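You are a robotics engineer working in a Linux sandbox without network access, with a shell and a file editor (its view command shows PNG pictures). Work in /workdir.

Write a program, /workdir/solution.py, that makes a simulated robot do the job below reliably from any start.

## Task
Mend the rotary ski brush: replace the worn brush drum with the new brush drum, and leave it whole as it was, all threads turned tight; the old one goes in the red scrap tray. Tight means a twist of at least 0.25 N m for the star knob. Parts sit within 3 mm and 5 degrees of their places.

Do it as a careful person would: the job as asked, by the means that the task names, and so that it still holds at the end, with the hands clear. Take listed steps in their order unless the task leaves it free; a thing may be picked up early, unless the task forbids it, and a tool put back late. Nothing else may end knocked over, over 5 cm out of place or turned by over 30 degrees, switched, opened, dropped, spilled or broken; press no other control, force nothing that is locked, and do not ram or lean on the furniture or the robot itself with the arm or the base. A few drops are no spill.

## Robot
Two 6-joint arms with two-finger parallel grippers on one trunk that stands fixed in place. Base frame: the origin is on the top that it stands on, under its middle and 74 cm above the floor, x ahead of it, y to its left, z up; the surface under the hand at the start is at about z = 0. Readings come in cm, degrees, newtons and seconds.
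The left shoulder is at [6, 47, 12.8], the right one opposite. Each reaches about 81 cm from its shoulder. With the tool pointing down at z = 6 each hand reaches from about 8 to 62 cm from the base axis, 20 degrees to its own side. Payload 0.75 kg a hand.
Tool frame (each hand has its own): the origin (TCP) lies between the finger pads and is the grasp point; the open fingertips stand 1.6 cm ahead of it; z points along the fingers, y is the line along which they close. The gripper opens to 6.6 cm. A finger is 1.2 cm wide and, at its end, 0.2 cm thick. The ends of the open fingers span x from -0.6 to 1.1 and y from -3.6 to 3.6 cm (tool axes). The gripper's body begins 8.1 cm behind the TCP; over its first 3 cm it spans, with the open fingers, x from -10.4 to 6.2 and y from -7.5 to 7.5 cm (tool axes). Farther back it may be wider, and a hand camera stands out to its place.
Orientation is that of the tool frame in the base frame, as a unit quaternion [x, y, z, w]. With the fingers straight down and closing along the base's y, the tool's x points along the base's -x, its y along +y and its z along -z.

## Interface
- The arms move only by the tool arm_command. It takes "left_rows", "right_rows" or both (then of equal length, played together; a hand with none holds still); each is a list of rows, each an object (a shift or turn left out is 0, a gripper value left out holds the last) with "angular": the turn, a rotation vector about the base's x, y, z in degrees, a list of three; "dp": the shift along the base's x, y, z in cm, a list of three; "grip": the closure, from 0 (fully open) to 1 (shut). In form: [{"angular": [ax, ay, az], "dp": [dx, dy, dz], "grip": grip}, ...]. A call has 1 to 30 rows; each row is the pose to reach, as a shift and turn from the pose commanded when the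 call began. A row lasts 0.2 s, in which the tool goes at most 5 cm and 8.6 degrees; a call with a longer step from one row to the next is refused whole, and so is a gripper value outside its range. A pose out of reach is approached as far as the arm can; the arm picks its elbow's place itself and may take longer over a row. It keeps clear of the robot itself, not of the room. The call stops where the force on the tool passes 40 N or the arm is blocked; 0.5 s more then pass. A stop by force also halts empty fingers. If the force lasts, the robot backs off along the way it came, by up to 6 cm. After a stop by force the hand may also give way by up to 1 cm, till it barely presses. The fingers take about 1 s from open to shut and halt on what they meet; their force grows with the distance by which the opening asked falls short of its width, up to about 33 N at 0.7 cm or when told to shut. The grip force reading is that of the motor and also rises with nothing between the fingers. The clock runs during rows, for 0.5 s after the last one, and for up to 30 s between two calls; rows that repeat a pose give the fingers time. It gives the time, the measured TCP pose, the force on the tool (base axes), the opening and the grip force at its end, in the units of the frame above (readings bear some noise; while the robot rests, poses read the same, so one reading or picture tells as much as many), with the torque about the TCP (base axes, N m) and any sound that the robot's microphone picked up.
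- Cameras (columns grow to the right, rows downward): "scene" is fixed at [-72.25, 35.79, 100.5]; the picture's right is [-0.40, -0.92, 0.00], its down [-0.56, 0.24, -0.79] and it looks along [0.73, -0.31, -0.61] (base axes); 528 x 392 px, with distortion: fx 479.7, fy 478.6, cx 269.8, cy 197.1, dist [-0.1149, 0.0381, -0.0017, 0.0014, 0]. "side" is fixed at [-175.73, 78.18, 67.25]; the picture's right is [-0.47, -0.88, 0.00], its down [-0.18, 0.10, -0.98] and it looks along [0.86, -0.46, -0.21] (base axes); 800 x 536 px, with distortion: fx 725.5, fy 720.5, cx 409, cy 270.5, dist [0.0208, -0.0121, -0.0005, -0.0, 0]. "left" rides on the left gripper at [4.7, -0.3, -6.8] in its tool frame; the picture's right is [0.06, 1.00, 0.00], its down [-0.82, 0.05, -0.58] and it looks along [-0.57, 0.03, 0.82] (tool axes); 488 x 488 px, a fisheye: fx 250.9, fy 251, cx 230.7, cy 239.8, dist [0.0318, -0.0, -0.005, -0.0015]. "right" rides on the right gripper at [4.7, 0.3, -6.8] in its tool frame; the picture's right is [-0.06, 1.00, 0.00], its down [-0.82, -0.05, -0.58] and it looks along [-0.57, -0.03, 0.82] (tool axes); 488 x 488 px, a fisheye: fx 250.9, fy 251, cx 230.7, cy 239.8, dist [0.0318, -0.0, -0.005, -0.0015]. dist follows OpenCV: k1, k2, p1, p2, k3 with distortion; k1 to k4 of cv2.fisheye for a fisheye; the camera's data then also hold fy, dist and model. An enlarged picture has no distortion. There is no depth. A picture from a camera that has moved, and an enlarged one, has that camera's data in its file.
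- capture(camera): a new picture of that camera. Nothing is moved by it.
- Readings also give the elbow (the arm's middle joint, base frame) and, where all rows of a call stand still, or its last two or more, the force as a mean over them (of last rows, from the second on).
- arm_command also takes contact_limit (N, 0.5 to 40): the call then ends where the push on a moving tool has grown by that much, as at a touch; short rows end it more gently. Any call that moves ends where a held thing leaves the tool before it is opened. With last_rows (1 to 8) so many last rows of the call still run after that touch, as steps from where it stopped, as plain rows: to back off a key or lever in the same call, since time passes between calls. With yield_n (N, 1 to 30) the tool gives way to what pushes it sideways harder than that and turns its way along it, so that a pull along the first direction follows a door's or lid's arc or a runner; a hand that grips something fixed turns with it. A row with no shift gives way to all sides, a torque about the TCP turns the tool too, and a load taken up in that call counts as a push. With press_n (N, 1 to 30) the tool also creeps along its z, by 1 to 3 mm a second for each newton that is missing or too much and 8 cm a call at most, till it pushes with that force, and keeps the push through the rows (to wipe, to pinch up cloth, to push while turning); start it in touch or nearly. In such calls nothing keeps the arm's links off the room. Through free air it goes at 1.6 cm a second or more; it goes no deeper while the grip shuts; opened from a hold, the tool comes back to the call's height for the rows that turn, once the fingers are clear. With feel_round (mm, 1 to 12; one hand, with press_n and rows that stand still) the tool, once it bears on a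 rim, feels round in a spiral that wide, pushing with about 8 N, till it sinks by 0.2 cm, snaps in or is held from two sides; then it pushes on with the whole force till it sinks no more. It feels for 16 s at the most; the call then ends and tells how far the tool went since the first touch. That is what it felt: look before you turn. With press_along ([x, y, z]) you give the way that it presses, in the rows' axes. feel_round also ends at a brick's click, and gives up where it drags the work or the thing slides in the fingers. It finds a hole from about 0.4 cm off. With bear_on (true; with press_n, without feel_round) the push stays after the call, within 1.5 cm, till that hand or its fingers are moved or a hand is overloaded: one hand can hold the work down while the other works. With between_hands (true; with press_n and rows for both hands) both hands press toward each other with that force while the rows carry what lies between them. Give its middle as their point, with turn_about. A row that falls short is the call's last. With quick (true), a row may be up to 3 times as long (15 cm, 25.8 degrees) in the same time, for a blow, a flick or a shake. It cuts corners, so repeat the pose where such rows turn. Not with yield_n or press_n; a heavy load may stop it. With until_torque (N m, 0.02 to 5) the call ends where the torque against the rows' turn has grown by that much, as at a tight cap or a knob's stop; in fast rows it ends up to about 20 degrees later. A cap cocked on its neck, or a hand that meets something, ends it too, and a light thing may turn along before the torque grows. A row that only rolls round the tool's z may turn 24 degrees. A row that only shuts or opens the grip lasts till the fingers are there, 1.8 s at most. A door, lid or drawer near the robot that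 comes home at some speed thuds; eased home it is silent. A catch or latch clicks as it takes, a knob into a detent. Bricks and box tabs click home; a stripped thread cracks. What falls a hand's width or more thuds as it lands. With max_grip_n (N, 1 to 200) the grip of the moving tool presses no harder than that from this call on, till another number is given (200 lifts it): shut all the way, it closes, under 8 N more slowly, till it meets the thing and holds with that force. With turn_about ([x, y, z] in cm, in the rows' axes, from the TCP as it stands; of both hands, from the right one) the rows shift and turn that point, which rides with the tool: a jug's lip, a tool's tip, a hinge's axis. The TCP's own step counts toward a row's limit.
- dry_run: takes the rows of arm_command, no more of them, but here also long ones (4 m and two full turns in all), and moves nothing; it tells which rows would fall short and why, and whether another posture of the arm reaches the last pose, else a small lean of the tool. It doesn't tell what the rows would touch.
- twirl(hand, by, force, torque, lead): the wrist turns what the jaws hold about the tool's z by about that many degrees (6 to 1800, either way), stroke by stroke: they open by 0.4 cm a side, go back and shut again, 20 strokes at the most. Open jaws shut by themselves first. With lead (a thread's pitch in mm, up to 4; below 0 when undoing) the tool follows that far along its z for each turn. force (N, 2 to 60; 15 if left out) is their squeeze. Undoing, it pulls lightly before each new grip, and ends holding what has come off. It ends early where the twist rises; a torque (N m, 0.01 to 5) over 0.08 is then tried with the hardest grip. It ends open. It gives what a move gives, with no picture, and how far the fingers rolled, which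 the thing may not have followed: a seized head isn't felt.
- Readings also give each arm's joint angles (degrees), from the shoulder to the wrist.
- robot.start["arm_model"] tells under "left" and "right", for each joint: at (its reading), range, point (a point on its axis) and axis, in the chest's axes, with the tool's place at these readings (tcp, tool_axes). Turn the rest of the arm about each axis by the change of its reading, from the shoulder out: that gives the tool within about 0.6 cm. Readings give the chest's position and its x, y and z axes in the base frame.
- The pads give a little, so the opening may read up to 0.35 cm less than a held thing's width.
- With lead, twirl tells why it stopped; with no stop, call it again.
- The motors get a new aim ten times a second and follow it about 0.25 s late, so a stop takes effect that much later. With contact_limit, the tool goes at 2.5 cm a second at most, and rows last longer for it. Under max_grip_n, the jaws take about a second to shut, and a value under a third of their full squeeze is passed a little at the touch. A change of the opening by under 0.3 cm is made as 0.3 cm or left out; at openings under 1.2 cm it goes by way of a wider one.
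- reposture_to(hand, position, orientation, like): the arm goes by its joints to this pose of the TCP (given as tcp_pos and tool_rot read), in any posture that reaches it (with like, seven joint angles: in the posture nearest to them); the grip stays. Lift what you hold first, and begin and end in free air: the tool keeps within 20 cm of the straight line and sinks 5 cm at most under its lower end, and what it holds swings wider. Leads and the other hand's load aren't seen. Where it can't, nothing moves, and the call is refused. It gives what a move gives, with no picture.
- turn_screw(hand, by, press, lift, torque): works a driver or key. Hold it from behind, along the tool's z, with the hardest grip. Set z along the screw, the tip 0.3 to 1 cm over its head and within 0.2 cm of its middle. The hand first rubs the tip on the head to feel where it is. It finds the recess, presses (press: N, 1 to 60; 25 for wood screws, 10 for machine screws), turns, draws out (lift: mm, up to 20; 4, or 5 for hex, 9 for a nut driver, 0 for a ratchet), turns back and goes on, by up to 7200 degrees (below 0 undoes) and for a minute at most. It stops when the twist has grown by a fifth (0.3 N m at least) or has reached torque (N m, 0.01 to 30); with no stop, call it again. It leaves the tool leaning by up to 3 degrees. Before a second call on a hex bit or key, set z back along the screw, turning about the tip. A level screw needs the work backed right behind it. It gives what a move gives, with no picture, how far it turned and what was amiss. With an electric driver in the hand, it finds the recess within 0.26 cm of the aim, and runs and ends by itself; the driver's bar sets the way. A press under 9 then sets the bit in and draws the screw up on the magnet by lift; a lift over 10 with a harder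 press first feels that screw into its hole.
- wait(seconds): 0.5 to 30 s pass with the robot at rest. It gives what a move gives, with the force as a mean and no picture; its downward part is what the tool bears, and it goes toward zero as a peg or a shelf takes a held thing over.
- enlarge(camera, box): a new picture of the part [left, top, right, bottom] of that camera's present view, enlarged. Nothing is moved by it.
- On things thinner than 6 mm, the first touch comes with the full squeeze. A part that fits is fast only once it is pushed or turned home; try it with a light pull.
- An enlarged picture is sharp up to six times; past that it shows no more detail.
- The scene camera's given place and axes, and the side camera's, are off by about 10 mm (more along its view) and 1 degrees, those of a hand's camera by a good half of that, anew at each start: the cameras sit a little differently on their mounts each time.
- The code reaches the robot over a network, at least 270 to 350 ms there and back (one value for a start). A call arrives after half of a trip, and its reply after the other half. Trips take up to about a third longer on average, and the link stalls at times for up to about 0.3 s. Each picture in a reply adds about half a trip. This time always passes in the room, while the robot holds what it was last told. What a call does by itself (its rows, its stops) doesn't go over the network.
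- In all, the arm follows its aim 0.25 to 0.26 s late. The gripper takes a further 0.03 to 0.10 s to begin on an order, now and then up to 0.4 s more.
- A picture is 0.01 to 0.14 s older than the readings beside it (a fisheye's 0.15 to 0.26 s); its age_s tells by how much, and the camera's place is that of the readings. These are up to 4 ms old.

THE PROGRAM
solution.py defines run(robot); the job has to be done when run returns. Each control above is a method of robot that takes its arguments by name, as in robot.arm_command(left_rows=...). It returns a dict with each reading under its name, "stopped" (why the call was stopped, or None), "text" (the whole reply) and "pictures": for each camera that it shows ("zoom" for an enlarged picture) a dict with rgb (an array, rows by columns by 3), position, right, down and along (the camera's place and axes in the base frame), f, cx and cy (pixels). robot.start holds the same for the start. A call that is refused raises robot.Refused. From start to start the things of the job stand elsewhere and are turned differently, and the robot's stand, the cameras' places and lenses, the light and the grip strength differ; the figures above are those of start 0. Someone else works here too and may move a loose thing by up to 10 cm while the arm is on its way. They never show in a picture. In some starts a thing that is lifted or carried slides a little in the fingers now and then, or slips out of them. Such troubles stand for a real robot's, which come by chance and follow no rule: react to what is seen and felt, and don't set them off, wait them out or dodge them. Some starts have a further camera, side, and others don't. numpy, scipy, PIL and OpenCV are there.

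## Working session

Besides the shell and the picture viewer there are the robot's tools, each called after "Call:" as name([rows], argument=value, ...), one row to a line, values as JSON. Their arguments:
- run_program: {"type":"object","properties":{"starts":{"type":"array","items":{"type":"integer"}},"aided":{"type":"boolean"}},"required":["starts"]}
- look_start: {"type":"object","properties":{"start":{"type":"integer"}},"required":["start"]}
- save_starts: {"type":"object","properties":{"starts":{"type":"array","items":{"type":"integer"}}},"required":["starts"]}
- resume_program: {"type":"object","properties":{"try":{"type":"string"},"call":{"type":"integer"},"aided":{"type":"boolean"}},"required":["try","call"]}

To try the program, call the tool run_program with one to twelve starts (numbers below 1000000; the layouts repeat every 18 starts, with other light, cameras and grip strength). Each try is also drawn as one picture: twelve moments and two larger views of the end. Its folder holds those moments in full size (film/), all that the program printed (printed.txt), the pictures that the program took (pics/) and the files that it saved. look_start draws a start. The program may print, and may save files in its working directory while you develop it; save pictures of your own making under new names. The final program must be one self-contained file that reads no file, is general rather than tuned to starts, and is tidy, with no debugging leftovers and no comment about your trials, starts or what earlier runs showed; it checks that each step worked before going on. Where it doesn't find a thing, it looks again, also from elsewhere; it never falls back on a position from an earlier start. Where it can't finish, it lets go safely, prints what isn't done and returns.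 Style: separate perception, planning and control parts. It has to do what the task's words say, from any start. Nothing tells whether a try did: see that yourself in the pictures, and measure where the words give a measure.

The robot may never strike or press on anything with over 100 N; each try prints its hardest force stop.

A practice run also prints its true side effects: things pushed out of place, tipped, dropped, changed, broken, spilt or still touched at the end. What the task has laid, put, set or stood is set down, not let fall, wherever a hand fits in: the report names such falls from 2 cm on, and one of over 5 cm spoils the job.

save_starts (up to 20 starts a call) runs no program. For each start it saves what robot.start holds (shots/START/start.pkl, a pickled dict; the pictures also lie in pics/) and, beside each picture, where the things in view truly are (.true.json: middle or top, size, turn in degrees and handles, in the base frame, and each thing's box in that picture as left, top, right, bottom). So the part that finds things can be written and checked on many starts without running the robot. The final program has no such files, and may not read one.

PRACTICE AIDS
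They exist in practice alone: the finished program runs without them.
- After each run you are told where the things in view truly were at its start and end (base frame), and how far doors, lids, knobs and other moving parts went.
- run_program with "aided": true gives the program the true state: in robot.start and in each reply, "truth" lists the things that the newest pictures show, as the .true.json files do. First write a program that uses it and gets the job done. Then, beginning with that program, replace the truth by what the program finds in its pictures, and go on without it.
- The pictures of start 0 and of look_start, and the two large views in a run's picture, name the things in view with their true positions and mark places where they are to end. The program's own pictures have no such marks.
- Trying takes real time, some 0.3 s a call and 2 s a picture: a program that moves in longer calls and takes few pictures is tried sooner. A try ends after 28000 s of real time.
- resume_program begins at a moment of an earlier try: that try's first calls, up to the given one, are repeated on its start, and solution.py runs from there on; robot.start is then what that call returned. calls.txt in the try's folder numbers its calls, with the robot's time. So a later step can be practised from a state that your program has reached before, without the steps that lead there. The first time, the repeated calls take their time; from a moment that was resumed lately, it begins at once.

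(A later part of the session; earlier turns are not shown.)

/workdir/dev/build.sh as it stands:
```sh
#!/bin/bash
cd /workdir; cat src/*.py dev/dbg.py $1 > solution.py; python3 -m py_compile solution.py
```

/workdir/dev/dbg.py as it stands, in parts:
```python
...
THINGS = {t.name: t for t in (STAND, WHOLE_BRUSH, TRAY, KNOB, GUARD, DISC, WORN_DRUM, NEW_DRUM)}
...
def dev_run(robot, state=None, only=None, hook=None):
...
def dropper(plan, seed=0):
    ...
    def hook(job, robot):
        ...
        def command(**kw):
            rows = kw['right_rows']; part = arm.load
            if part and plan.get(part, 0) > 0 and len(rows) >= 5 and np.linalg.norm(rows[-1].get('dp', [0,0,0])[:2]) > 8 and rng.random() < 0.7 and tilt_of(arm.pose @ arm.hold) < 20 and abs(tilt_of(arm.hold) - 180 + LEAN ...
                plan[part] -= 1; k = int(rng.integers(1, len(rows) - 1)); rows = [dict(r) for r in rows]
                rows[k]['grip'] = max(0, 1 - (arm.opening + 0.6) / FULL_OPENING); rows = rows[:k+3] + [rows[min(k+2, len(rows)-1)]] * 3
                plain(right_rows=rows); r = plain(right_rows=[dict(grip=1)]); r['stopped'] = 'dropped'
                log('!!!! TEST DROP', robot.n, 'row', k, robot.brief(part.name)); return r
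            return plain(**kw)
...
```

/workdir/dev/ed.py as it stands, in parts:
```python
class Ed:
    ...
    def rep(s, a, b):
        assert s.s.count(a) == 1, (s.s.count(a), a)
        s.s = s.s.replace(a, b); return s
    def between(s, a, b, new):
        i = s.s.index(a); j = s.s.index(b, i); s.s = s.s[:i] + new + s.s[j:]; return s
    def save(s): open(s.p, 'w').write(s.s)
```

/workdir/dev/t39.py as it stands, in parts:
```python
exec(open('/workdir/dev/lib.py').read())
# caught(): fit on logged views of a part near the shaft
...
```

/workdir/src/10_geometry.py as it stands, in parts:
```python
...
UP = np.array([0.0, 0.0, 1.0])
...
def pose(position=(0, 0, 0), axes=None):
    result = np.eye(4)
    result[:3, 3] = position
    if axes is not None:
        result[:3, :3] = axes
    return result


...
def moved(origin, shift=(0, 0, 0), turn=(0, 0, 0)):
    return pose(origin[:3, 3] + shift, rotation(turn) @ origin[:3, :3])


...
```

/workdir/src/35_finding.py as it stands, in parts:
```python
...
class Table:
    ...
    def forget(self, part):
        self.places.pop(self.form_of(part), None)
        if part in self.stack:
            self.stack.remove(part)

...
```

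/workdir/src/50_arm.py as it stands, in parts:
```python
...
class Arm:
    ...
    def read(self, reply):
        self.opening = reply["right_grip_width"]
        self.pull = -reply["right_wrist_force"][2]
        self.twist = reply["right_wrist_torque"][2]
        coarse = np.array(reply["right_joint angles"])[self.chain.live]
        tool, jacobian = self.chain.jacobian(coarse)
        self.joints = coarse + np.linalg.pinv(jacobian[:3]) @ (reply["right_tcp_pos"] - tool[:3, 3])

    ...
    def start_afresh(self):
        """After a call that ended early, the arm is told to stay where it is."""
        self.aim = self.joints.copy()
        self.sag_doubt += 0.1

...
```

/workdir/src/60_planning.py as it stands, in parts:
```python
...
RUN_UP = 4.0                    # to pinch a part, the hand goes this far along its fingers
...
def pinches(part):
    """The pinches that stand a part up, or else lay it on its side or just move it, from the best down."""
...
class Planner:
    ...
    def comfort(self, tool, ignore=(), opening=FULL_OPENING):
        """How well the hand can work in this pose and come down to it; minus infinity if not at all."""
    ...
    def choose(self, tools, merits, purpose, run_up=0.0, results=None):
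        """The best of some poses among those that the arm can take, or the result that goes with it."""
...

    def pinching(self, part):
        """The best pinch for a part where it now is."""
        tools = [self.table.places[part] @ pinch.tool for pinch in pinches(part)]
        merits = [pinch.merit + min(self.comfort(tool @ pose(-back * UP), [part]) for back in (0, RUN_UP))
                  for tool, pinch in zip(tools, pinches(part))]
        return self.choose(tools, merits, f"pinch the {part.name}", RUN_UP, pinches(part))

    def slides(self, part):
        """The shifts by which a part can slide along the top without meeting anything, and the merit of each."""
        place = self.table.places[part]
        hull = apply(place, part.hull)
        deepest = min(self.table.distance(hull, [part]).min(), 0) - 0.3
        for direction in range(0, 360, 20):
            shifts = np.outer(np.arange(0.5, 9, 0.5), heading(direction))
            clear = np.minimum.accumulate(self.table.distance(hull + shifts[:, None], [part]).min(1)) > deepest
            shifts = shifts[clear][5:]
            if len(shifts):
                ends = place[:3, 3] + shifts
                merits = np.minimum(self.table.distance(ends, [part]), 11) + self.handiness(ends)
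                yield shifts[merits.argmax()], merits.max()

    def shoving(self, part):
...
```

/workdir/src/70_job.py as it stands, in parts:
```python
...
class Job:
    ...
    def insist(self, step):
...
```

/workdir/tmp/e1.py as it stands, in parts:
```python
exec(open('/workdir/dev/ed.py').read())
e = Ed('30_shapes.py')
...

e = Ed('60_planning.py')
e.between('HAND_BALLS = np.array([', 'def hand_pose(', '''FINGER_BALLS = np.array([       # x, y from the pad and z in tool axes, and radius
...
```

```bash
cd /workdir; python3 - <<'E'
exec(open('/workdir/dev/ed.py').read())
Ed('60_planning.py').between('''    def pinching(self, part):''', '''    def slides(self, part):''', '''    def pinch_merits(self, part, place):
        for pinch in pinches(part):
            yield pinch.merit + min(self.comfort(place @ pinch.tool @ pose(-back * UP), [part]) for back in (0, RUN_UP))

    def pinching(self, part):
        """The best pinch for a part where it now is."""
        place = self.table.places[part]
        tools = [place @ pinch.tool for pinch in pinches(part)]
        return self.choose(tools, self.pinch_merits(part, place), f"pinch the {part.name}", RUN_UP, pinches(part))

''').rep('''                yield shifts[merits.argmax()], merits.max()
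''', '''                shift = shifts[merits.argmax()]
                yield shift, merits.max() + 5 * any(map(np.isfinite, self.pinch_merits(part, moved(place, shift))))
''').save()
E
cat dev/ed.py; sed -n '/def pinch_merits/,/def shoving/p' src/60_planning.py
cat > dev/main_r.py <<'E'
CASES = [('041_start157', 4, 'worn drum', 279, 623.9), ('041_start160', 2, 'dust guard', 241, 551.9), ('041_start162', 2, 'dust guard', 222, 491.1), ('041_start163', 6, 'clamp disc', 443, 952.2),
         ('041_start164', 2, 'dust guard', 228, 552.4), ('041_start165', 5, 'new drum', 309, 613.5), ('041_start166', 5, 'new drum', 413, 836.0)]
def run(robot):
    path, step, part, n, t = min(CASES, key=lambda c: abs(c[4] - robot.start['t'])); print(path, robot.start['t'])
    def hook(job, robot):
        robot.n = n; job.arm.read(robot.last); job.arm.start_afresh(); job.table.forget(THINGS[part]); job.insist(job.recover)
    dev_run(robot, state=f'/workdir/runs/{path}/state{step}.pkl', hook=hook, only=step + 1)
E
dev/build.sh dev/main_r.py; grep -n "^279\|^ *279" runs/041_start157/calls.txt | cut -c1-200; timeout 300 python3 dev/t37.py 041_162 | cut -c1-200
```

```text
class Ed:
    def __init__(s, p): s.p = '/workdir/src/' + p if '/' not in p else p; s.s = open(s.p).read()
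    def rep(s, a, b):
        assert s.s.count(a) == 1, (s.s.count(a), a)
        s.s = s.s.replace(a, b); return s
    def between(s, a, b, new):
        i = s.s.index(a); j = s.s.index(b, i); s.s = s.s[:i] + new + s.s[j:]; return s
    def save(s): open(s.p, 'w').write(s.s)
    def pinch_merits(self, part, place):
        for pinch in pinches(part):
            yield pinch.merit + min(self.comfort(place @ pinch.tool @ pose(-back * UP), [part]) for back in (0, RUN_UP))

    def pinching(self, part):
        """The best pinch for a part where it now is."""
        place = self.table.places[part]
        tools = [place @ pinch.tool for pinch in pinches(part)]
        return self.choose(tools, self.pinch_merits(part, place), f"pinch the {part.name}", RUN_UP, pinches(part))

    def slides(self, part):
        """The shifts by which a part can slide along the top without meeting anything, and the merit of each."""
        place = self.table.places[part]
        hull = apply(place, part.hull)
        deepest = min(self.table.distance(hull, [part]).min(), 0) - 0.3
        for direction in range(0, 360, 20):
            shifts = np.outer(np.arange(0.5, 9, 0.5), heading(direction))
            clear = np.minimum.accumulate(self.table.distance(hull + shifts[:, None], [part]).min(1)) > deepest
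            shifts = shifts[clear][5:]
            if len(shifts):
                ends = place[:3, 3] + shifts
                merits = np.minimum(self.table.distance(ends, [part]), 11) + self.handiness(ends)
                shift = shifts[merits.argmax()]
                yield shift, merits.max() + 5 * any(map(np.isfinite, self.pinch_merits(part, moved(place, shift))))

    def shoving(self, part):
279:279 623.9 s wait
041_162 Gface [25.42 -4.75  0.31] yaw -50 tilt 8 outward 65 reach 47
   the hand has no room to pinch the dust guard 0.0s
  slides [(120, np.float64(3.0), np.float64(1.1)), (140, np.float64(5.5), np.float64(3.0)), (160, np.float64(4.0), np.float64(4.0)), (180, np.float64(3.5), np.float64(4.8)), (-160, np.float64(4.0), np
  shove [-4.21  3.54  0.  ] side -147 lean 42 clear 0.7 1.4 [29.82 -8.44  2.49] 1.2s
   the hand has no room to pinch the dust guard 1.3s
```

Call:
resume_program(try="041_start157", call=279, aided=true)

```text
start 157: the program ran to its end; ended at 834 s after 119 calls; force stops 0; side effects: none; picture: runs/042_start157/film.png
truly, at the start (base frame, cm): new brush drum middle [47.9, -27.9, 3.5], turned 111.0 degrees; clamp disc middle [10.6, -16.3, 10.4], turned -45.0 degrees; dust guard middle [11.5, -15.4, 7.8], turned -45.0 degrees; star knob middle [10.6, -16.3, 13.5], turned -45.0 degrees; worn brush drum middle [10.6, -16.3, 6.3], turned -45.0 degrees; scrap top [23.4, -30.3, 0.4], turned -27.0 degrees; red scrap tray middle [23.4, -30.3, 1.5], turned -27.0 degrees; brush stand middle [10.6, -16.3, 6.6], turned -45.0 degrees
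truly, at the end (base frame, cm): new brush drum middle [48.0, -27.0, 3.5], turned 113.0 degrees; clamp disc middle [26.2, -12.2, 0.6], turned -69.0 degrees; dust guard middle [38.9, -55.4, 4.6], turned -148.0 degrees; star knob middle [38.7, -38.8, 1.2], turned -128.0 degrees; worn brush drum middle [23.9, -30.5, 3.9], turned -50.0 degrees; scrap top [23.5, -30.2, 0.4], turned -28.0 degrees; red scrap tray middle [23.5, -30.2, 1.5], turned -28.0 degrees; brush stand middle [10.6, -16.3, 6.6], turned -45.0 degrees; leaflet middle [53.7, -2.5, 13.3], turned -46.0 degrees
041_start157 623.9
Trouble: the hand has no room to pinch the worn drum
Trouble: the hand has no room to pinch the worn drum
done 398 832.9
```

Call:
resume_program(try="041_start160", call=241, aided=true)

```text
start 160: the program ran to its end; ended at 614 s after 29 calls; force stops 0; side effects: none; picture: runs/043_start160/film.png
truly, at the start (base frame, cm): new brush drum middle [6.1, -32.8, 3.5], turned -57.0 degrees; clamp disc middle [7.1, -12.7, 10.4], turned -45.0 degrees; dust guard middle [7.9, -11.9, 7.8], turned -45.0 degrees; star knob middle [7.1, -12.7, 13.5], turned -45.0 degrees; worn brush drum middle [7.1, -12.7, 6.3], turned -45.0 degrees; scrap top [26.9, -20.0, 0.4], turned -141.0 degrees; red scrap tray middle [26.9, -20.0, 1.5], turned -141.0 degrees
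truly, at the end (base frame, cm): new brush drum middle [6.1, -32.8, 3.5], turned -57.0 degrees; clamp disc middle [7.1, -12.7, 10.4], turned -45.0 degrees; dust guard middle [36.3, -55.2, 4.6], turned 159.0 degrees; star knob middle [36.8, -42.0, 1.2], turned -165.0 degrees; worn brush drum middle [7.1, -12.7, 6.3], turned -45.0 degrees; scrap top [26.8, -20.1, 0.4], turned -142.0 degrees; brush stand middle [7.1, -12.7, 6.6], turned -45.0 degrees; red scrap tray middle [26.8, -20.1, 1.5], turned -142.0 degrees; leaflet middle [49.2, -1.3, 13.3], turned -57.0 degrees
041_start160 551.9
done 270 613.1
```

Call:
resume_program(try="041_start162", call=222, aided=true)

```text
start 162: the program ran to its end; ended at 1061 s after 236 calls; force stops 0; side effects: none; picture: runs/044_start162/film.png
truly, at the start (base frame, cm): new brush drum middle [12.2, 0.0, 3.5], turned -148.0 degrees; clamp disc middle [3.5, -16.3, 10.4], turned -45.0 degrees; dust guard middle [4.4, -15.4, 7.8], turned -45.0 degrees; star knob middle [3.5, -16.3, 13.5], turned -45.0 degrees; worn brush drum middle [3.5, -16.3, 6.3], turned -45.0 degrees; scrap top [31.1, -26.8, 0.4], turned 177.0 degrees; red scrap tray middle [31.1, -26.8, 1.5], turned 177.0 degrees
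truly, at the end (base frame, cm): new brush drum middle [10.4, -0.6, 3.5], turned -139.0 degrees; clamp disc middle [3.5, -16.2, 10.4], turned -44.0 degrees; dust guard middle [14.8, 16.6, 2.4], turned 50.0 degrees; star knob middle [37.2, -53.3, 1.2], turned 171.0 degrees; worn brush drum middle [3.5, -16.2, 6.3], turned -45.0 degrees; scrap top [31.1, -26.8, 0.4], turned 177.0 degrees; leaflet middle [45.2, -7.3, 13.3], turned -51.0 degrees; brush stand middle [3.5, -16.2, 6.6], turned -45.0 degrees
041_start162 491.1
Trouble: the hand has no room to pinch the dust guard
Trouble: the hand has no room to pinch the dust guard
Trouble: the hand has no room to pinch the dust guard
Trouble: the hand has no room to pinch the dust guard
Trouble: the hand has no room to pinch the dust guard
Trouble: the hand has no room to pinch the dust guard
Trouble: the hand has no room to pinch the dust guard
Trouble: the hand has no room to pinch the dust guard
Trouble: the hand has no room to pinch the dust guard
Trouble: the hand has no room to pinch the dust guard
Trouble: the fingers met something on their way down
Trouble: the hand has no room to pinch the dust guard
Trouble: the hand has no room to pinch the dust guard
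Trouble: the hand has no room to pinch the dust guard
Trouble: the hand has no room to pinch the dust guard
Trouble: the hand has no room to push the dust guard
NOT DONE take off the dust guard
gave up 458 1060.1
```

Call:
resume_program(try="041_start163", call=443, aided=true)

```text
start 163: the program ran to its end; ended at 1091 s after 93 calls; force stops 0; side effects: none; picture: runs/045_start163/film.png
truly, at the start (base frame, cm): new brush drum middle [32.2, -25.2, 3.5], turned 38.0 degrees; clamp disc middle [7.1, -12.7, 10.4], turned -45.0 degrees; dust guard middle [7.9, -11.9, 7.8], turned -45.0 degrees; star knob middle [7.1, -12.7, 13.5], turned -45.0 degrees; worn brush drum middle [7.1, -12.7, 6.3], turned -45.0 degrees; scrap top [19.6, -33.8, 0.4], turned -115.0 degrees; red scrap tray middle [19.6, -33.8, 1.5], turned -115.0 degrees
truly, at the end (base frame, cm): new brush drum middle [7.1, -12.8, 6.3], turned 75.0 degrees; clamp disc middle [7.0, -12.8, 10.4], turned -85.0 degrees; dust guard middle [38.5, -52.4, 4.6], turned -86.0 degrees; star knob middle [57.7, -11.4, 1.3], turned 120.0 degrees; worn brush drum middle [19.6, -33.7, 3.9], turned 40.0 degrees; scrap top [19.7, -33.8, 0.4], turned -115.0 degrees; brush stand middle [7.1, -12.7, 6.6], turned -45.0 degrees; red scrap tray middle [19.7, -33.8, 1.5], turned -115.0 degrees; leaflet middle [40.2, 1.2, 13.3], turned -66.0 degrees
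041_start163 952.2
Trouble: the fingers met something on their way down
Trouble: the fingers met something on their way down
done 536 1090.1
```

Call:
resume_program(try="041_start164", call=228, aided=true)

```text
start 164: the program ran to its end; ended at 1192 s after 306 calls; force stops 0; side effects: none; picture: runs/046_start164/film.png
truly, at the start (base frame, cm): new brush drum middle [49.7, -30.4, 3.5], turned 180.0 degrees; clamp disc middle [10.6, -16.3, 10.4], turned -45.0 degrees; dust guard middle [11.5, -15.4, 7.8], turned -45.0 degrees; star knob middle [10.6, -16.3, 13.5], turned -45.0 degrees; worn brush drum middle [10.6, -16.3, 6.3], turned -45.0 degrees; scrap top [34.3, -25.2, 0.4], turned 67.0 degrees; red scrap tray middle [34.3, -25.2, 1.5], turned 67.0 degrees; brush stand middle [10.6, -16.3, 6.6], turned -45.0 degrees
truly, at the end (base frame, cm): new brush drum middle [49.7, -30.4, 3.5], turned 180.0 degrees; clamp disc middle [10.6, -16.3, 10.4], turned -44.0 degrees; dust guard middle [27.1, -46.5, 4.6], turned 7.0 degrees; star knob middle [37.5, -53.7, 1.2], turned -70.0 degrees; worn brush drum middle [10.6, -16.3, 6.3], turned -45.0 degrees; scrap top [34.3, -25.2, 0.4], turned 67.0 degrees; red scrap tray middle [34.3, -25.2, 1.5], turned 67.0 degrees; brush stand middle [10.6, -16.3, 6.6], turned -45.0 degrees
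041_start164 552.4
Trouble: the hand has no room to pinch the dust guard
Trouble: the hand has no room to pinch the dust guard
Trouble: the hand has no room to pinch the dust guard
Trouble: the hand has no room to pinch the dust guard
Trouble: the hand has no room to pinch the dust guard
Trouble: the hand has no room to pinch the dust guard
Trouble: the hand has no room to pinch the dust guard
Trouble: the arm was stopped on its way
Trouble: the hand has no room to pinch the dust guard
Trouble: the hand has no room to pinch the dust guard
Trouble: the arm was stopped on its way
Trouble: the arm was stopped on its way
Trouble: the hand has no room to pinch the dust guard
Trouble: the hand has no room to pinch the dust guard
done 534 1191.9
```

Call:
resume_program(try="041_start165", call=309, aided=true)

```text
start 165: the program ran to its end; ended at 943 s after 321 calls; force stops 0; side effects: sb drum is still touched; sb worn was dropped, not set down; picture: runs/047_start165/film.png
truly, at the start (base frame, cm): new brush drum middle [16.2, -36.3, 3.5], turned 112.0 degrees; clamp disc middle [3.5, -16.3, 10.4], turned -45.0 degrees; dust guard middle [4.4, -15.4, 7.8], turned -45.0 degrees; star knob middle [3.5, -16.3, 13.5], turned -45.0 degrees; worn brush drum middle [3.5, -16.3, 6.3], turned -45.0 degrees; scrap top [24.4, -24.6, 0.4], turned 66.0 degrees; red scrap tray middle [24.4, -24.6, 1.5], turned 66.0 degrees
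truly, at the end (base frame, cm): new brush drum middle [3.0, -33.4, 2.7], turned -99.0 degrees; clamp disc middle [37.7, -26.2, 0.6], turned -87.0 degrees; dust guard middle [38.4, -53.6, 4.6], turned -149.0 degrees; star knob middle [37.7, -40.3, 1.2], turned 17.0 degrees; worn brush drum middle [25.0, -24.5, 3.9], turned -59.0 degrees; scrap top [24.5, -24.6, 0.4], turned 66.0 degrees; brush stand middle [3.6, -16.3, 6.6], turned -45.0 degrees; red scrap tray middle [24.5, -24.6, 1.5], turned 66.0 degrees
041_start165 613.5
Trouble: the hand has no room to pinch the new drum
Trouble: the hand has no room to pinch the new drum
Trouble: the hand has no room to pinch the new drum
Trouble: the hand has no room to pinch the new drum
Trouble: the hand has no room to pinch the new drum
Trouble: the hand has no room to pinch the new drum
Trouble: the hand has no room to push the new drum
Trouble: the hand has no room to pinch the new drum
Trouble: the hand has no room to pinch the new drum
Trouble: the hand has no room to push the new drum
Trouble: the hand has no room to pinch the new drum
Trouble: the hand has no room to pinch the new drum
Trouble: the hand has no room to push the new drum
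Trouble: the hand has no room to pinch the new drum
Trouble: the hand has no room to pinch the new drum
Trouble: the hand has no room to push the new drum
NOT DONE fit the new drum
gave up 630 939.7
```

Call:
resume_program(try="041_start166", call=413, aided=true)

```text
start 166: the program ran to its end; ended at 1163 s after 183 calls; force stops 0; side effects: none; picture: runs/048_start166/film.png
truly, at the start (base frame, cm): new brush drum middle [17.5, -20.1, 3.5], turned 9.0 degrees; clamp disc middle [3.5, -16.3, 10.4], turned -45.0 degrees; dust guard middle [4.4, -15.4, 7.8], turned -45.0 degrees; star knob middle [3.5, -16.3, 13.5], turned -45.0 degrees; worn brush drum middle [3.5, -16.3, 6.3], turned -45.0 degrees; scrap top [52.3, -27.9, 0.4], turned 60.0 degrees; red scrap tray middle [52.3, -27.9, 1.5], turned 60.0 degrees; leaflet middle [32.8, 7.0, 13.3], turned -36.0 degrees
truly, at the end (base frame, cm): new brush drum middle [3.5, -16.2, 6.3], turned 75.0 degrees; clamp disc middle [36.1, -52.7, 0.6], turned -164.0 degrees; dust guard middle [36.7, -39.9, 4.6], turned -118.0 degrees; star knob middle [19.3, -35.6, 1.2], turned -154.0 degrees; worn brush drum middle [52.4, -28.2, 3.9], turned 110.0 degrees; scrap top [52.3, -27.9, 0.4], turned 60.0 degrees; brush stand middle [3.5, -16.2, 6.6], turned -45.0 degrees; leaflet middle [32.8, 7.1, 13.3], turned -36.0 degrees
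041_start166 836.0
Trouble: the hand has no room to pinch the new drum
Trouble: the hand has no room to pinch the new drum
Trouble: the hand has no room to pinch the new drum
Trouble: the hand has no room to pinch the new drum
done 596 1162.0
```

```bash
cd /workdir; sed -n '/==== step 4/,/==== step 5/p' runs/041_start165/log.txt | cut -c1-210 | grep -v "^    \[" | head -60
```

```text
==== step 4 at call 230
[230 498.2] scrap 
 [230 498.2] take_off worn drum
 [230 498.2] inspect stand
   sight#37 stand q0.92 [  2.69 -16.21   0.09] y-44.2 t0.0 d [0.02 0.02 0.01] | stand [3.6, -16.3, 6.6] y-45.0 t0 f0.0 0.1s 
   sight#38 worn drum q0.85 [  2.69 -16.22   2.81] y-42.6 t0.0 d [ 0.   -0.01  0.01] | worn drum [3.5, -16.3, 6.3] y-45.0 t0 f2.8 0.5s 
 [236 507.6] grasp worn drum  
   >> 245 ['heard: thud']
!!!! TEST DROP 246 row 8 worn drum [26.4, -26.3, 3.9] y-70.0 t0 f0.4
!!!! MISHAP 247 525.7 the worn drum slipped out of the fingers p[ 30.93 -34.62  22.56] az-55 err[-0.67  3.39  2.06] w0.0 F[-3.9, 0.4, -2.1] Tz-0.08
[247 525.7] recover 
[249 529.0] look_for worn drum 
 [249 529.0] inspect stand
   sight#39 stand q0.92 [  2.68 -16.26   0.08] y-44.2 t0.0 d [-0.01 -0.05 -0.01] | stand [3.6, -16.3, 6.6] y-45.0 t0 f0.0 0.1s 
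   sight#40 worn drum q0.18 [  2.91 -16.29   1.55] y-43.4 t0.0 d [ 0.23 -0.03 -1.25] | worn drum [26.4, -26.3, 3.9] y-70.0 t0 f0.4 0.4s NONE
   sight#41 worn drum q0.11 [  2.87 -16.28   2.83] y-14.9 t0.0 d [ 0.2  -0.02  0.03] | worn drum [26.4, -26.3, 3.9] y-70.0 t0 f0.4 0.1s NONE
 [253 533.0] search worn drum
   find worn drum [(25.4, -25.7, 5), (-0.4, -10.3, -34), (-6.0, -6.6, 147), (25.9, -30.3, 5)] | worn drum [26.4, -26.3, 3.9] y-70.0 t0 f0.4 1.9s
   sight#42 worn drum q0.93 [ 25.56 -25.87   0.59] y-10.4 t0.0 d [ 0.18 -0.18  0.19] | worn drum [26.4, -26.3, 3.9] y-70.0 t0 f0.4 0.9s 
   sight#43 Wside q0.25 [ 25.48 -25.75   0.49] y-65.0 t5.8 d [ 0.11 -0.06  0.09] | worn drum [26.4, -26.3, 3.9] y-70.0 t0 f0.4 1.5s NONE
   sight#44 Wprop q0.30 [ 28.23 -22.75   1.44] y-111.0 t16.0 d [2.85 2.95 1.04] | worn drum [26.4, -26.3, 3.9] y-70.0 t0 f0.4 2.8s NONE
 [259 543.4] inspect stand
   sight#45 stand q0.92 [  2.68 -16.22   0.09] y-44.3 t0.0 d [0.01 0.04 0.01] | stand [3.6, -16.3, 6.6] y-45.0 t0 f0.0 0.1s 
[262 552.9] scrap 
 [262 552.9] approach worn drum
   sight#46 worn drum q0.93 [ 25.53 -25.94   0.5 ] y-10.4 t0.0 d [-0.02 -0.07 -0.09] | worn drum [26.4, -26.3, 3.9] y-70.0 t0 f0.4 0.6s 
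 [265 557.1] grasp worn drum  
   sight#47 scrap tray q0.76 [ 23.99 -24.24  -0.05] y66.3 t0.0 d [ 0.39 -0.08 -0.02] | scrap tray [24.5, -24.6, 1.5] y66.0 t0 f0.0 0.1s 
 [275 569.3] set_down 
 [276 573.2] measure_hold 
   sight#48 worn drum q0.74 [ 23.79 -24.38   3.47] y28.6 t3.8 d [-0.01 -0.06 -0.08] | worn drum [24.8, -24.8, 6.9] y-59.0 t4 f3.1 0.9s 
 [283 581.1] let_go 
   sight#49 worn drum q0.96 [ 24.13 -24.12   0.5 ] y1.9 t0.0 d [0.2  0.05 0.07] | worn drum [25.0, -24.5, 3.9] y-59.0 t0 f0.4 1.0s 
 [286 583.8] inspect scrap tray
   sight#50 scrap tray q0.96 [ 23.65 -24.22  -0.05] y66.2 t0.0 d [-0.35  0.02 -0.01] | scrap tray [24.5, -24.6, 1.5] y66.0 t0 f0.0 0.1s 
   sight#51 worn drum q0.96 [ 24.13 -24.09   0.52] y1.7 t0.0 d [0.   0.03 0.03] | worn drum [25.0, -24.5, 3.9] y-59.0 t0 f0.4 0.7s 
==== step 5 at call 290
```

```bash
cd /workdir; for r in 047_start165 044_start162; do echo == $r; grep -E "make_room|MOVED|MISHAP|sight#.*q0\.[789]|>>" runs/$r/log.txt | cut -c1-170 | head -42; done
```

```text
== 047_start165
   ** MOVED 310 arm_command new brush drum [16.2, -36.3, 3.5] -> [12.4, -34.0, 2.7] yaw 112.0 91.0 tilt 90
   sight#1 stand q0.92 [  2.67 -16.22   0.09] y-44.3 t0.0 d [-0.01 -0.    0.  ] | stand [3.6, -16.3, 6.6] y-45.0 t0 f0.0 0.2s 
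   sight#5 Nside q0.83 [ 12.31 -33.84   0.14] y2.0 t1.9 d [ 0.52 -0.17  0.14] | new drum [12.4, -34.0, 2.7] y91.0 t90 f-0.7 2.1s 
   sight#6 Nprop q0.78 [  8.89 -34.08  -0.54] y0.2 t24.6 d [-2.9  -0.41 -0.54] | new drum [12.4, -34.0, 2.7] y91.0 t90 f-0.7 4.1s NONE
 [324 637.2] make_room 
   sight#7 stand q0.92 [  2.71 -16.2    0.08] y-44.3 t0.0 d [ 0.04  0.02 -0.01] | stand [3.6, -16.3, 6.6] y-45.0 t0 f0.0 0.1s 
   sight#8 Nside q0.99 [ 11.66 -33.82   0.1 ] y-178.1 t0.6 d [-0.65  0.02 -0.04] | new drum [12.4, -34.0, 2.7] y91.0 t90 f-0.7 0.5s 
!!!! MISHAP 351 652.6 the hand has no room to pinch the new drum p[ 12.   -33.79  12.22] az0 err[-0.31  0.05  0.22] w6.59 F[3.2, 3.3, 0.9] Tz-0.12
 [353 664.9] make_room 
   sight#9 stand q0.92 [  2.69 -16.22   0.1 ] y-44.2 t0.0 d [-0.01 -0.02  0.02] | stand [3.6, -16.3, 6.6] y-45.0 t0 f0.0 0.2s 
!!!! MISHAP 380 672.2 the hand has no room to pinch the new drum p[ 11.46 -33.78  12.16] az20 err[-0.19  0.04  0.16] w6.59 F[0.1, 1.8, 1.6] Tz-0.1
 [382 684.5] make_room 
   ** MOVED 394 arm_command new brush drum [12.4, -34.1, 2.7] -> [4.5, -32.7, 2.7] yaw 91.0 91.0 tilt 90
   sight#13 Nside q0.84 [  3.39 -32.56   0.01] y0.5 t3.1 d [0.   0.17 0.01] | new drum [4.2, -32.8, 2.7] y90.0 t90 f-0.5 1.1s 
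   sight#14 Nprop q0.81 [  1.29 -32.4   -0.65] y3.0 t24.7 d [-2.1   0.33 -0.65] | new drum [4.2, -32.8, 2.7] y90.0 t90 f-0.5 2.7s NONE
   sight#15 stand q0.92 [  2.68 -16.21   0.08] y-44.2 t0.0 d [-0.01  0.   -0.02] | stand [3.6, -16.3, 6.6] y-45.0 t0 f0.0 0.3s 
!!!! MISHAP 420 729.0 the hand has no room to pinch the new drum p[  3.18 -32.79  12.34] az20 err[-0.21 -0.22  0.34] w6.55 F[-0.4, 0.2, 1.8] Tz-0.06
 [422 737.3] make_room 
   sight#17 stand q0.92 [  2.7  -16.21   0.08] y-44.3 t0.0 d [ 0.01  0.   -0.  ] | stand [3.6, -16.3, 6.6] y-45.0 t0 f0.0 0.1s 
!!!! MISHAP 440 745.8 the hand has no room to pinch the new drum p[  3.35 -33.13  12.14] az40 err[-0.11 -0.16  0.14] w6.55 F[0.5, 0.5, 1.3] Tz-0.09
 [442 754.2] make_room 
   sight#19 Nside q0.99 [  3.42 -32.95   0.23] y-179.5 t6.7 d [-0.04  0.04  0.18] | new drum [4.2, -32.8, 2.7] y90.0 t90 f-0.5 0.3s 
   ** MOVED 455 arm_command new brush drum [4.2, -32.8, 2.7] -> [2.6, -34.0, 2.7] yaw 90.0 101.0 tilt 91
   ** MOVED 456 arm_command new brush drum [2.6, -34.0, 2.7] -> [3.0, -33.4, 2.7] yaw 101.0 -99.0 tilt 90
   sight#21 Nside q0.84 [  2.25 -33.41   0.15] y171.3 t2.1 d [ 0.19 -0.11  0.15] | new drum [3.0, -33.4, 2.7] y-99.0 t90 f-0.3 1.3s 
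   sight#22 Nprop q0.75 [ -0.46 -32.9   -0.54] y-8.7 t24.0 d [-2.52  0.41 -0.54] | new drum [3.0, -33.4, 2.7] y-99.0 t90 f-0.3 2.9s NONE
   sight#23 stand q0.92 [  2.66 -16.24   0.08] y-44.2 t0.0 d [-0.04 -0.02  0.  ] | stand [3.6, -16.3, 6.6] y-45.0 t0 f0.0 0.1s 
   sight#24 Nside q0.99 [  2.27 -33.06   0.23] y-8.6 t5.0 d [0.02 0.35 0.08] | new drum [3.0, -33.4, 2.7] y-99.0 t90 f-0.3 0.3s 
!!!! MISHAP 471 798.6 the hand has no room to pinch the new drum p[  2.22 -33.28  30.08] az-20 err[-0.03  0.14  0.08] w6.59 F[0.1, 3.5, 2.5] Tz-0.05
 [473 802.7] make_room 
   sight#25 stand q0.92 [  2.68 -16.22   0.09] y-44.2 t0.0 d [0.02 0.01 0.01] | stand [3.6, -16.3, 6.6] y-45.0 t0 f0.0 0.1s 
!!!! MISHAP 481 809.9 the hand has no room to pinch the new drum p[  2.2  -33.04  30.15] az0 err[-0.07  0.02  0.15] w6.59 F[-1.2, 1.1, -3.6] Tz-0.13
 [483 814.1] make_room 
!!!! MISHAP 489 817.4 the hand has no room to push the new drum p[  2.19 -33.    29.89] az-40 err[-0.09  0.08 -0.11] w6.59 F[0.7, 1.4, 2.4] Tz0.12
 [491 823.7] make_room 
   sight#28 stand q0.92 [  2.68 -16.21   0.1 ] y-44.2 t0.0 d [0.   0.02 0.01] | stand [3.6, -16.3, 6.6] y-45.0 t0 f0.0 0.1s 
!!!! MISHAP 509 831.4 the hand has no room to pinch the new drum p[  2.26 -33.21  12.31] az20 err[-0.04 -0.17  0.31] w6.59 F[-1.1, 1.1, 2.3] Tz-0.09
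 [511 839.3] make_room 
   sight#30 stand q0.92 [  2.73 -16.17   0.12] y-44.3 t0.0 d [0.04 0.04 0.02] | stand [3.6, -16.3, 6.6] y-45.0 t0 f0.0 0.1s 
!!!! MISHAP 529 847.0 the hand has no room to pinch the new drum p[  2.06 -33.3   30.05] az-60 err[-0.16  0.25  0.05] w6.59 F[1.7, 2.5, 3.0] Tz-0.13
 [531 854.5] make_room 
   sight#32 Nside q0.92 [  2.21 -33.59   0.27] y-8.3 t6.4 d [-0.09  0.09  0.12] | new drum [3.0, -33.4, 2.7] y-99.0 t90 f-0.3 0.3s 
== 044_start162
   ** MOVED 223 arm_command dust guard [4.4, -15.4, 7.8] -> [24.7, -3.7, 2.4] yaw -45.0 41.0 tilt 84
   sight#1 stand q0.92 [  4.1  -16.55   0.1 ] y-45.9 t0.0 d [ 0.02 -0.01 -0.  ] | stand [3.5, -16.2, 6.6] y-45.0 t0 f0.0 0.1s 
   sight#12 Gface q0.87 [25.51 -4.67  0.14] y-49.4 t2.5 d [1.16 1.01 0.14] | dust guard [24.7, -3.7, 2.4] y41.0 t84 f-0.8 4.5s 
 [243 552.2] make_room 
   sight#13 stand q0.93 [  4.07 -16.53   0.09] y-45.9 t0.0 d [-0.03  0.01 -0.01] | stand [3.5, -16.2, 6.6] y-45.0 t0 f0.0 0.2s 
   sight#14 Gface q0.89 [25.72 -4.39  0.34] y-49.1 t6.7 d [0.21 0.29 0.2 ] | dust guard [24.7, -3.7, 2.4] y41.0 t84 f-0.8 0.6s 
!!!! MISHAP 249 577.1 the hand has no room to pinch the dust guard p[26.1  -4.58 29.57] az-20 err[ 0.58  0.09 -0.43] w6.59 F[10.5, 12.8, 5.4] Tz-0.01
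 [251 580.4] make_room 
   sight#15 stand q0.92 [  4.07 -16.48   0.09] y-46.0 t0.0 d [ 0.    0.06 -0.  ] | stand [3.5, -16.2, 6.6] y-45.0 t0 f0.0 0.2s 
   sight#16 Gface q0.87 [25.64 -4.6  -0.01] y-48.9 t9.2 d [-0.08 -0.21 -0.35] | dust guard [24.7, -3.7, 2.4] y41.0 t84 f-0.8 0.6s 
!!!! MISHAP 257 590.5 the hand has no room to pinch the dust guard p[ 24.78 -10.46  12.17] az-100 err[ 0.1  -0.16  0.17] w6.59 F[-0.3, 0.8, 3.5] Tz0.04
 [259 594.3] make_room 
   sight#17 Gface q0.86 [25.7  -4.46  0.26] y-48.7 t9.3 d [0.07 0.14 0.27] | dust guard [24.7, -3.7, 2.4] y41.0 t84 f-0.8 0.4s 
   ** MOVED 269 arm_command dust guard [24.7, -3.7, 2.4] -> [20.7, -0.8, 2.4] yaw 41.0 40.0 tilt 84
   ** MOVED 270 arm_command dust guard [20.7, -0.8, 2.4] -> [20.1, -0.5, 2.4] yaw 40.0 35.0 tilt 84
   sight#20 Gface q0.83 [20.97 -1.4   0.27] y-56.5 t3.1 d [-0.05 -0.17  0.27] | dust guard [20.1, -0.5, 2.4] y35.0 t84 f-0.8 4.7s 
   sight#21 stand q0.93 [  4.08 -16.55   0.09] y-45.9 t0.0 d [ 0.01 -0.07  0.01] | stand [3.5, -16.2, 6.6] y-45.0 t0 f0.0 0.2s 
   sight#22 Gface q0.80 [20.93 -1.27  0.34] y-57.4 t10.3 d [-0.04  0.13  0.07] | dust guard [20.1, -0.5, 2.4] y35.0 t84 f-0.8 0.6s 
!!!! MISHAP 283 655.6 the hand has no room to pinch the dust guard p[21.25 -1.56 30.39] az-20 err[ 0.28 -0.16  0.39] w6.59 F[3.1, 4.5, 4.7] Tz0.0
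 [285 658.9] make_room 
   sight#23 stand q0.93 [  4.06 -16.55   0.09] y-45.9 t0.0 d [-0.03  0.    0.  ] | stand [3.5, -16.2, 6.6] y-45.0 t0 f0.0 0.1s 
   sight#24 Gface q0.78 [20.92 -1.28  0.08] y-56.7 t4.3 d [-0.01 -0.01 -0.26] | dust guard [20.1, -0.5, 2.4] y35.0 t84 f-0.8 0.6s 
!!!! MISHAP 291 671.2 the hand has no room to pinch the dust guard p[20.68 -1.01 11.54] az-100 err[-0.25  0.27 -0.46] w6.59 F[1.0, 1.6, 2.9] Tz-0.03
 [293 674.9] make_room 
   sight#25 Gface q0.82 [20.94 -1.33  0.58] y-57.4 t10.7 d [ 0.02 -0.04  0.5 ] | dust guard [20.1, -0.5, 2.4] y35.0 t84 f-0.8 0.5s 
   ** MOVED 303 arm_command dust guard [20.1, -0.5, 2.4] -> [17.6, 6.5, 2.4] yaw 35.0 44.0 tilt 84
   ** MOVED 304 arm_command dust guard [17.6, 6.5, 2.4] -> [16.9, 6.7, 2.4] yaw 44.0 47.0 tilt 84
   sight#28 Gface q0.72 [17.63  6.68  0.43] y134.6 t16.3 d [-0.38 -0.11  0.43] | dust guard [16.9, 6.7, 2.4] y47.0 t84 f-0.8 6.0s 
   sight#29 stand q0.93 [  4.1  -16.54   0.09] y-45.9 t0.0 d [ 0.04  0.   -0.  ] | stand [3.5, -16.2, 6.6] y-45.0 t0 f0.0 0.2s 
   sight#30 Gface q0.73 [17.54  6.74  0.44] y134.8 t15.7 d [-0.09  0.06  0.02] | dust guard [16.9, 6.7, 2.4] y47.0 t84 f-0.8 0.5s 
!!!! MISHAP 317 738.2 the hand has no room to pinch the dust guard p[17.52  6.77 29.54] az-60 err[-0.11  0.09 -0.46] w6.55 F[-5.3, -10.9, -6.0] Tz0.01
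 [319 741.8] make_room 
   sight#31 stand q0.93 [  4.1  -16.56   0.09] y-45.9 t0.0 d [ 0.   -0.02  0.  ] | stand [3.5, -16.2, 6.6] y-45.0 t0 f0.0 0.2s 
   sight#32 Gface q0.74 [17.48  6.7   0.43] y134.8 t15.9 d [-0.06 -0.04 -0.01] | dust guard [16.9, 6.7, 2.4] y47.0 t84 f-0.8 0.5s 
!!!! MISHAP 325 750.7 the hand has no room to pinch the dust guard p[17.81  6.86 28.98] az-80 err[ 0.27  0.11 -1.02] w6.55 F[-2.8, -9.4, -3.8] Tz0.13
 [327 754.4] make_room 
   sight#33 Gface q0.73 [17.48  6.8   0.4 ] y134.9 t14.8 d [-0.    0.1  -0.03] | dust guard [16.9, 6.7, 2.4] y47.0 t84 f-0.8 0.5s 
   ** MOVED 337 arm_command dust guard [16.9, 6.7, 2.4] -> [15.0, 11.5, 2.4] yaw 47.0 42.0 tilt 84
   ** MOVED 338 arm_command new brush drum [11.8, 0.2, 3.5] -> [11.0, 0.0, 3.5] yaw -143.0 -141.0 tilt 0
   ** MOVED 338 arm_command dust guard [15.0, 11.5, 2.4] -> [14.6, 12.1, 2.4] yaw 42.0 45.0 tilt 84
   sight#36 Gface q0.85 [15.68 11.24  0.48] y-46.9 t8.8 d [ 0.12 -1.05  0.48] | dust guard [14.6, 12.1, 2.4] y45.0 t84 f-0.8 5.8s 
   sight#37 stand q0.93 [  4.1  -16.56   0.1 ] y-45.9 t0.0 d [-0.   -0.    0.01] | stand [3.5, -16.2, 6.6] y-45.0 t0 f0.0 0.2s 
```

```bash
cd /workdir; grep -h -A1 "worn drum slipped" runs/03[0-9]*/log.txt runs/040*/log.txt | grep MISHAP | cut -c1-130; grep -h "find worn drum" runs/037*/log.txt runs/040*/log.txt | cut -c1-150 | head; cat > dev/t40.py <<'E'
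exec(open('/workdir/dev/lib.py').read())
L = pickle.load(open('runs/047_start165/calls.pkl', 'rb')); n = 309
for name, kw, r in L:
    n += 1
    if name == 'dry_run' and 330 <= n <= 351: print(n, len(kw['right_rows']), r['text'][:330].replace('\n', ' '))
E
python3 dev/t40.py
```

```text
!!!! MISHAP 253 512.0 the worn drum slipped out of the fingers p[ 15.54 -18.41  22.64] az-28 err[-18.7   24.89   2.14] w0.0 F[-2.7
!!!! MISHAP 272 595.7 the worn drum slipped out of the fingers p[ 19.78 -19.04  22.3 ] az-20 err[-16.92  22.26   1.8 ] w0.0 F[3.3,
!!!! MISHAP 278 570.0 the worn drum slipped out of the fingers p[ 20.52 -21.26  22.53] az-33 err[-11.06  16.8    2.03] w0.0 F[1.1,
!!!! MISHAP 241 483.1 the worn drum slipped out of the fingers p[ 51.25 -34.79  16.68] az-95 err[-2.39 -6.08  7.8 ] w0.0 F[-6.8, 0
!!!! MISHAP 221 475.4 the worn drum slipped out of the fingers p[ 39.99 -42.27  22.4 ] az-80 err[0.14 0.13 1.9 ] w0.0 F[-3.5, 1.6,
!!!! MISHAP 314 633.2 the worn drum slipped out of the fingers p[ 27.67 -20.15  22.73] az-30 err[-13.5   13.21   2.23] w0.0 F[-2.9
!!!! MISHAP 301 576.0 the worn drum slipped out of the fingers p[ 31.48 -42.35  14.93] az-68 err[ 2.84 -5.73  5.95] w0.0 F[-0.7, -
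!!!! MISHAP 231 507.8 the worn drum slipped out of the fingers p[ 10.32 -16.16  18.52] az-1 err[ 0.02  0.19 -2.41] w0.0 F[0.3, 1.2
!!!! MISHAP 210 479.8 the worn drum slipped out of the fingers p[ 21.38 -27.58  22.74] az-44 err[-3.34 16.22  2.24] w0.0 F[1.8, -0
!!!! MISHAP 211 474.9 the worn drum slipped out of the fingers p[ 11.   -16.81  19.06] az-20 err[ 0.03 -0.1  -1.87] w0.0 F[0.7, -0
   find worn drum [(44.8, -34.6, 10), (6.2, -18.9, 39), (40.4, -57.1, 118), (34.8, -39.9, 55)] | worn drum [21.8, -25.2, 3.1] y-146.0 t90 f-0.5 3.1s
   find worn drum [(1.3, -10.8, -38), (-2.7, -7.8, -36), (9.1, -19.4, 25), (26.9, -25.1, 0)] | worn drum [21.8, -25.2, 3.1] y-146.0 t90 f-0.5 3.1s
   find worn drum [(46.6, -33.7, 15), (8.8, -17.5, 20), (36.4, -39.1, 15), (-2.5, -7.2, -25)] | worn drum [21.8, -25.2, 3.1] y-146.0 t90 f-0.5 3.0s
   find worn drum [(35.1, -23.5, 40), (47.0, -34.0, -5), (1.7, -18.0, -14), (8.3, -18.1, 20)] | worn drum [35.0, -23.0, 3.5] y16.0 t180 f0.0 2.5s
331 5 right hand would fall short: row 5 (row 5: the arm would meet the robot's body; short by 2.5 cm and 0.0 degrees; no clear posture reaches the last pose from here; it does with the tool turned by [-27.0, -3.0, 14.0] degrees about the base axes)
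332 13 right hand would fall short: row 11, 12, 13 (row 11: joint 6 at its end (1 is at the shoulder); short by 0.1 cm and 32.0 degrees; no clear posture reaches the last pose from here; it does with the tool turned by [-23.0, -2.0, 19.0] degrees about the base axes)
333 5 right hand would fall short: row 5 (row 5: the arm would meet the robot's body; short by 1.5 cm and 0.0 degrees; no clear posture reaches the last pose from here)
334 13 right hand would fall short: row 11, 12, 13 (row 11: joint 6 at its end (1 is at the shoulder); short by 0.1 cm and 30.0 degrees; no clear posture reaches the last pose from here; it does with the tool turned by [-12.0, -23.0, 15.0] degrees about the base axes)
335 6 right hand would fall short: row 5, 6 (row 5: the arm would meet the robot's body; short by 2.9 cm and 0.0 degrees; no clear posture reaches the last pose from here)
336 7 right hand would fall short: row 6, 7 (row 6: the arm would meet the robot's body; short by 2.2 cm and 0.0 degrees; no clear posture reaches the last pose from here)
337 6 right hand would fall short: row 6 (row 6: the arm would meet the robot's body; short by 3.9 cm and 0.0 degrees; no clear posture reaches the last pose from here; it does with the tool turned by [-29.0, -3.0, 9.0] degrees about the base axes)
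338 6 right hand would fall short: row 5, 6 (row 5: the arm would meet the robot's body; short by 3.2 cm and 0.0 degrees; no clear posture reaches the last pose from here)
339 6 right hand would fall short: row 5, 6 (row 5: the arm would meet the robot's body; short by 0.5 cm and 0.0 degrees; no clear posture reaches the last pose from here; it does with the tool turned by [-30.0, -3.0, 4.0] degrees about the base axes)
340 7 right hand would fall short: row 6, 7 (row 6: the arm would meet the robot's body; short by 0.9 cm and 0.0 degrees; no clear posture reaches the last pose from here; it does with the tool turned by [-30.0, -3.0, -1.0] degrees about the base axes)
341 5 right hand would fall short: row 4, 5 (row 4: the arm would meet the robot's body; short by 3.3 cm and 0.0 degrees; no clear posture reaches the last pose from here)
342 13 right hand would fall short: row 11, 12, 13 (row 11: joint 6 at its end (1 is at the shoulder); short by 0.2 cm and 45.0 degrees; no clear posture reaches the last pose from here)
343 5 right hand would fall short: row 4, 5 (row 4: the arm would meet the robot's body; short by 3.2 cm and 0.0 degrees; no clear posture reaches the last pose from here)
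344 13 right hand would fall short: row 11, 12, 13 (row 11: joint 6 at its end (1 is at the shoulder); short by 0.1 cm and 42.0 degrees; no clear posture reaches the last pose from here)
345 13 right hand would fall short: row 11, 12, 13 (row 11: joint 6 at its end (1 is at the shoulder); short by 0.1 cm and 38.0 degrees; no clear posture reaches the last pose from here; it does with the tool turned by [-28.0, -3.0, 9.0] degrees about the base axes)
346 13 right hand would fall short: row 11, 12, 13 (row 11: joint 6 at its end (1 is at the shoulder); short by 0.2 cm and 34.0 degrees; no clear posture reaches the last pose from here; it does with the tool turned by [-26.0, -3.0, 14.0] degrees about the base axes)
347 13 right hand would fall short: row 11, 12, 13 (row 11: joint 6 at its end (1 is at the shoulder); short by 0.1 cm and 51.0 degrees; no clear posture reaches the last pose from here)
348 13 right hand would fall short: row 11, 12, 13 (row 11: joint 6 at its end (1 is at the shoulder); short by 0.2 cm and 42.0 degrees; no clear posture reaches the last pose from here; it does with the tool turned by [-30.0, -3.0, 4.0] degrees about the base axes)
349 13 right hand would fall short: row 11, 12, 13 (row 11: joint 6 at its end (1 is at the shoulder); short by 0.1 cm and 38.0 degrees; no clear posture reaches the last pose from here)
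350 13 right hand would fall short: row 11, 12, 13 (row 11: joint 6 at its end (1 is at the shoulder); short by 0.2 cm and 45.0 degrees; no clear posture reaches the last pose from here; it does with the tool turned by [-30.0, -3.0, -1.0] degrees about the base axes)
351 13 right hand would fall short: row 11, 12, 13 (row 11: joint 6 at its end (1 is at the shoulder); short by 0.2 cm and 35.0 degrees; no clear posture reaches the last pose from here)
```

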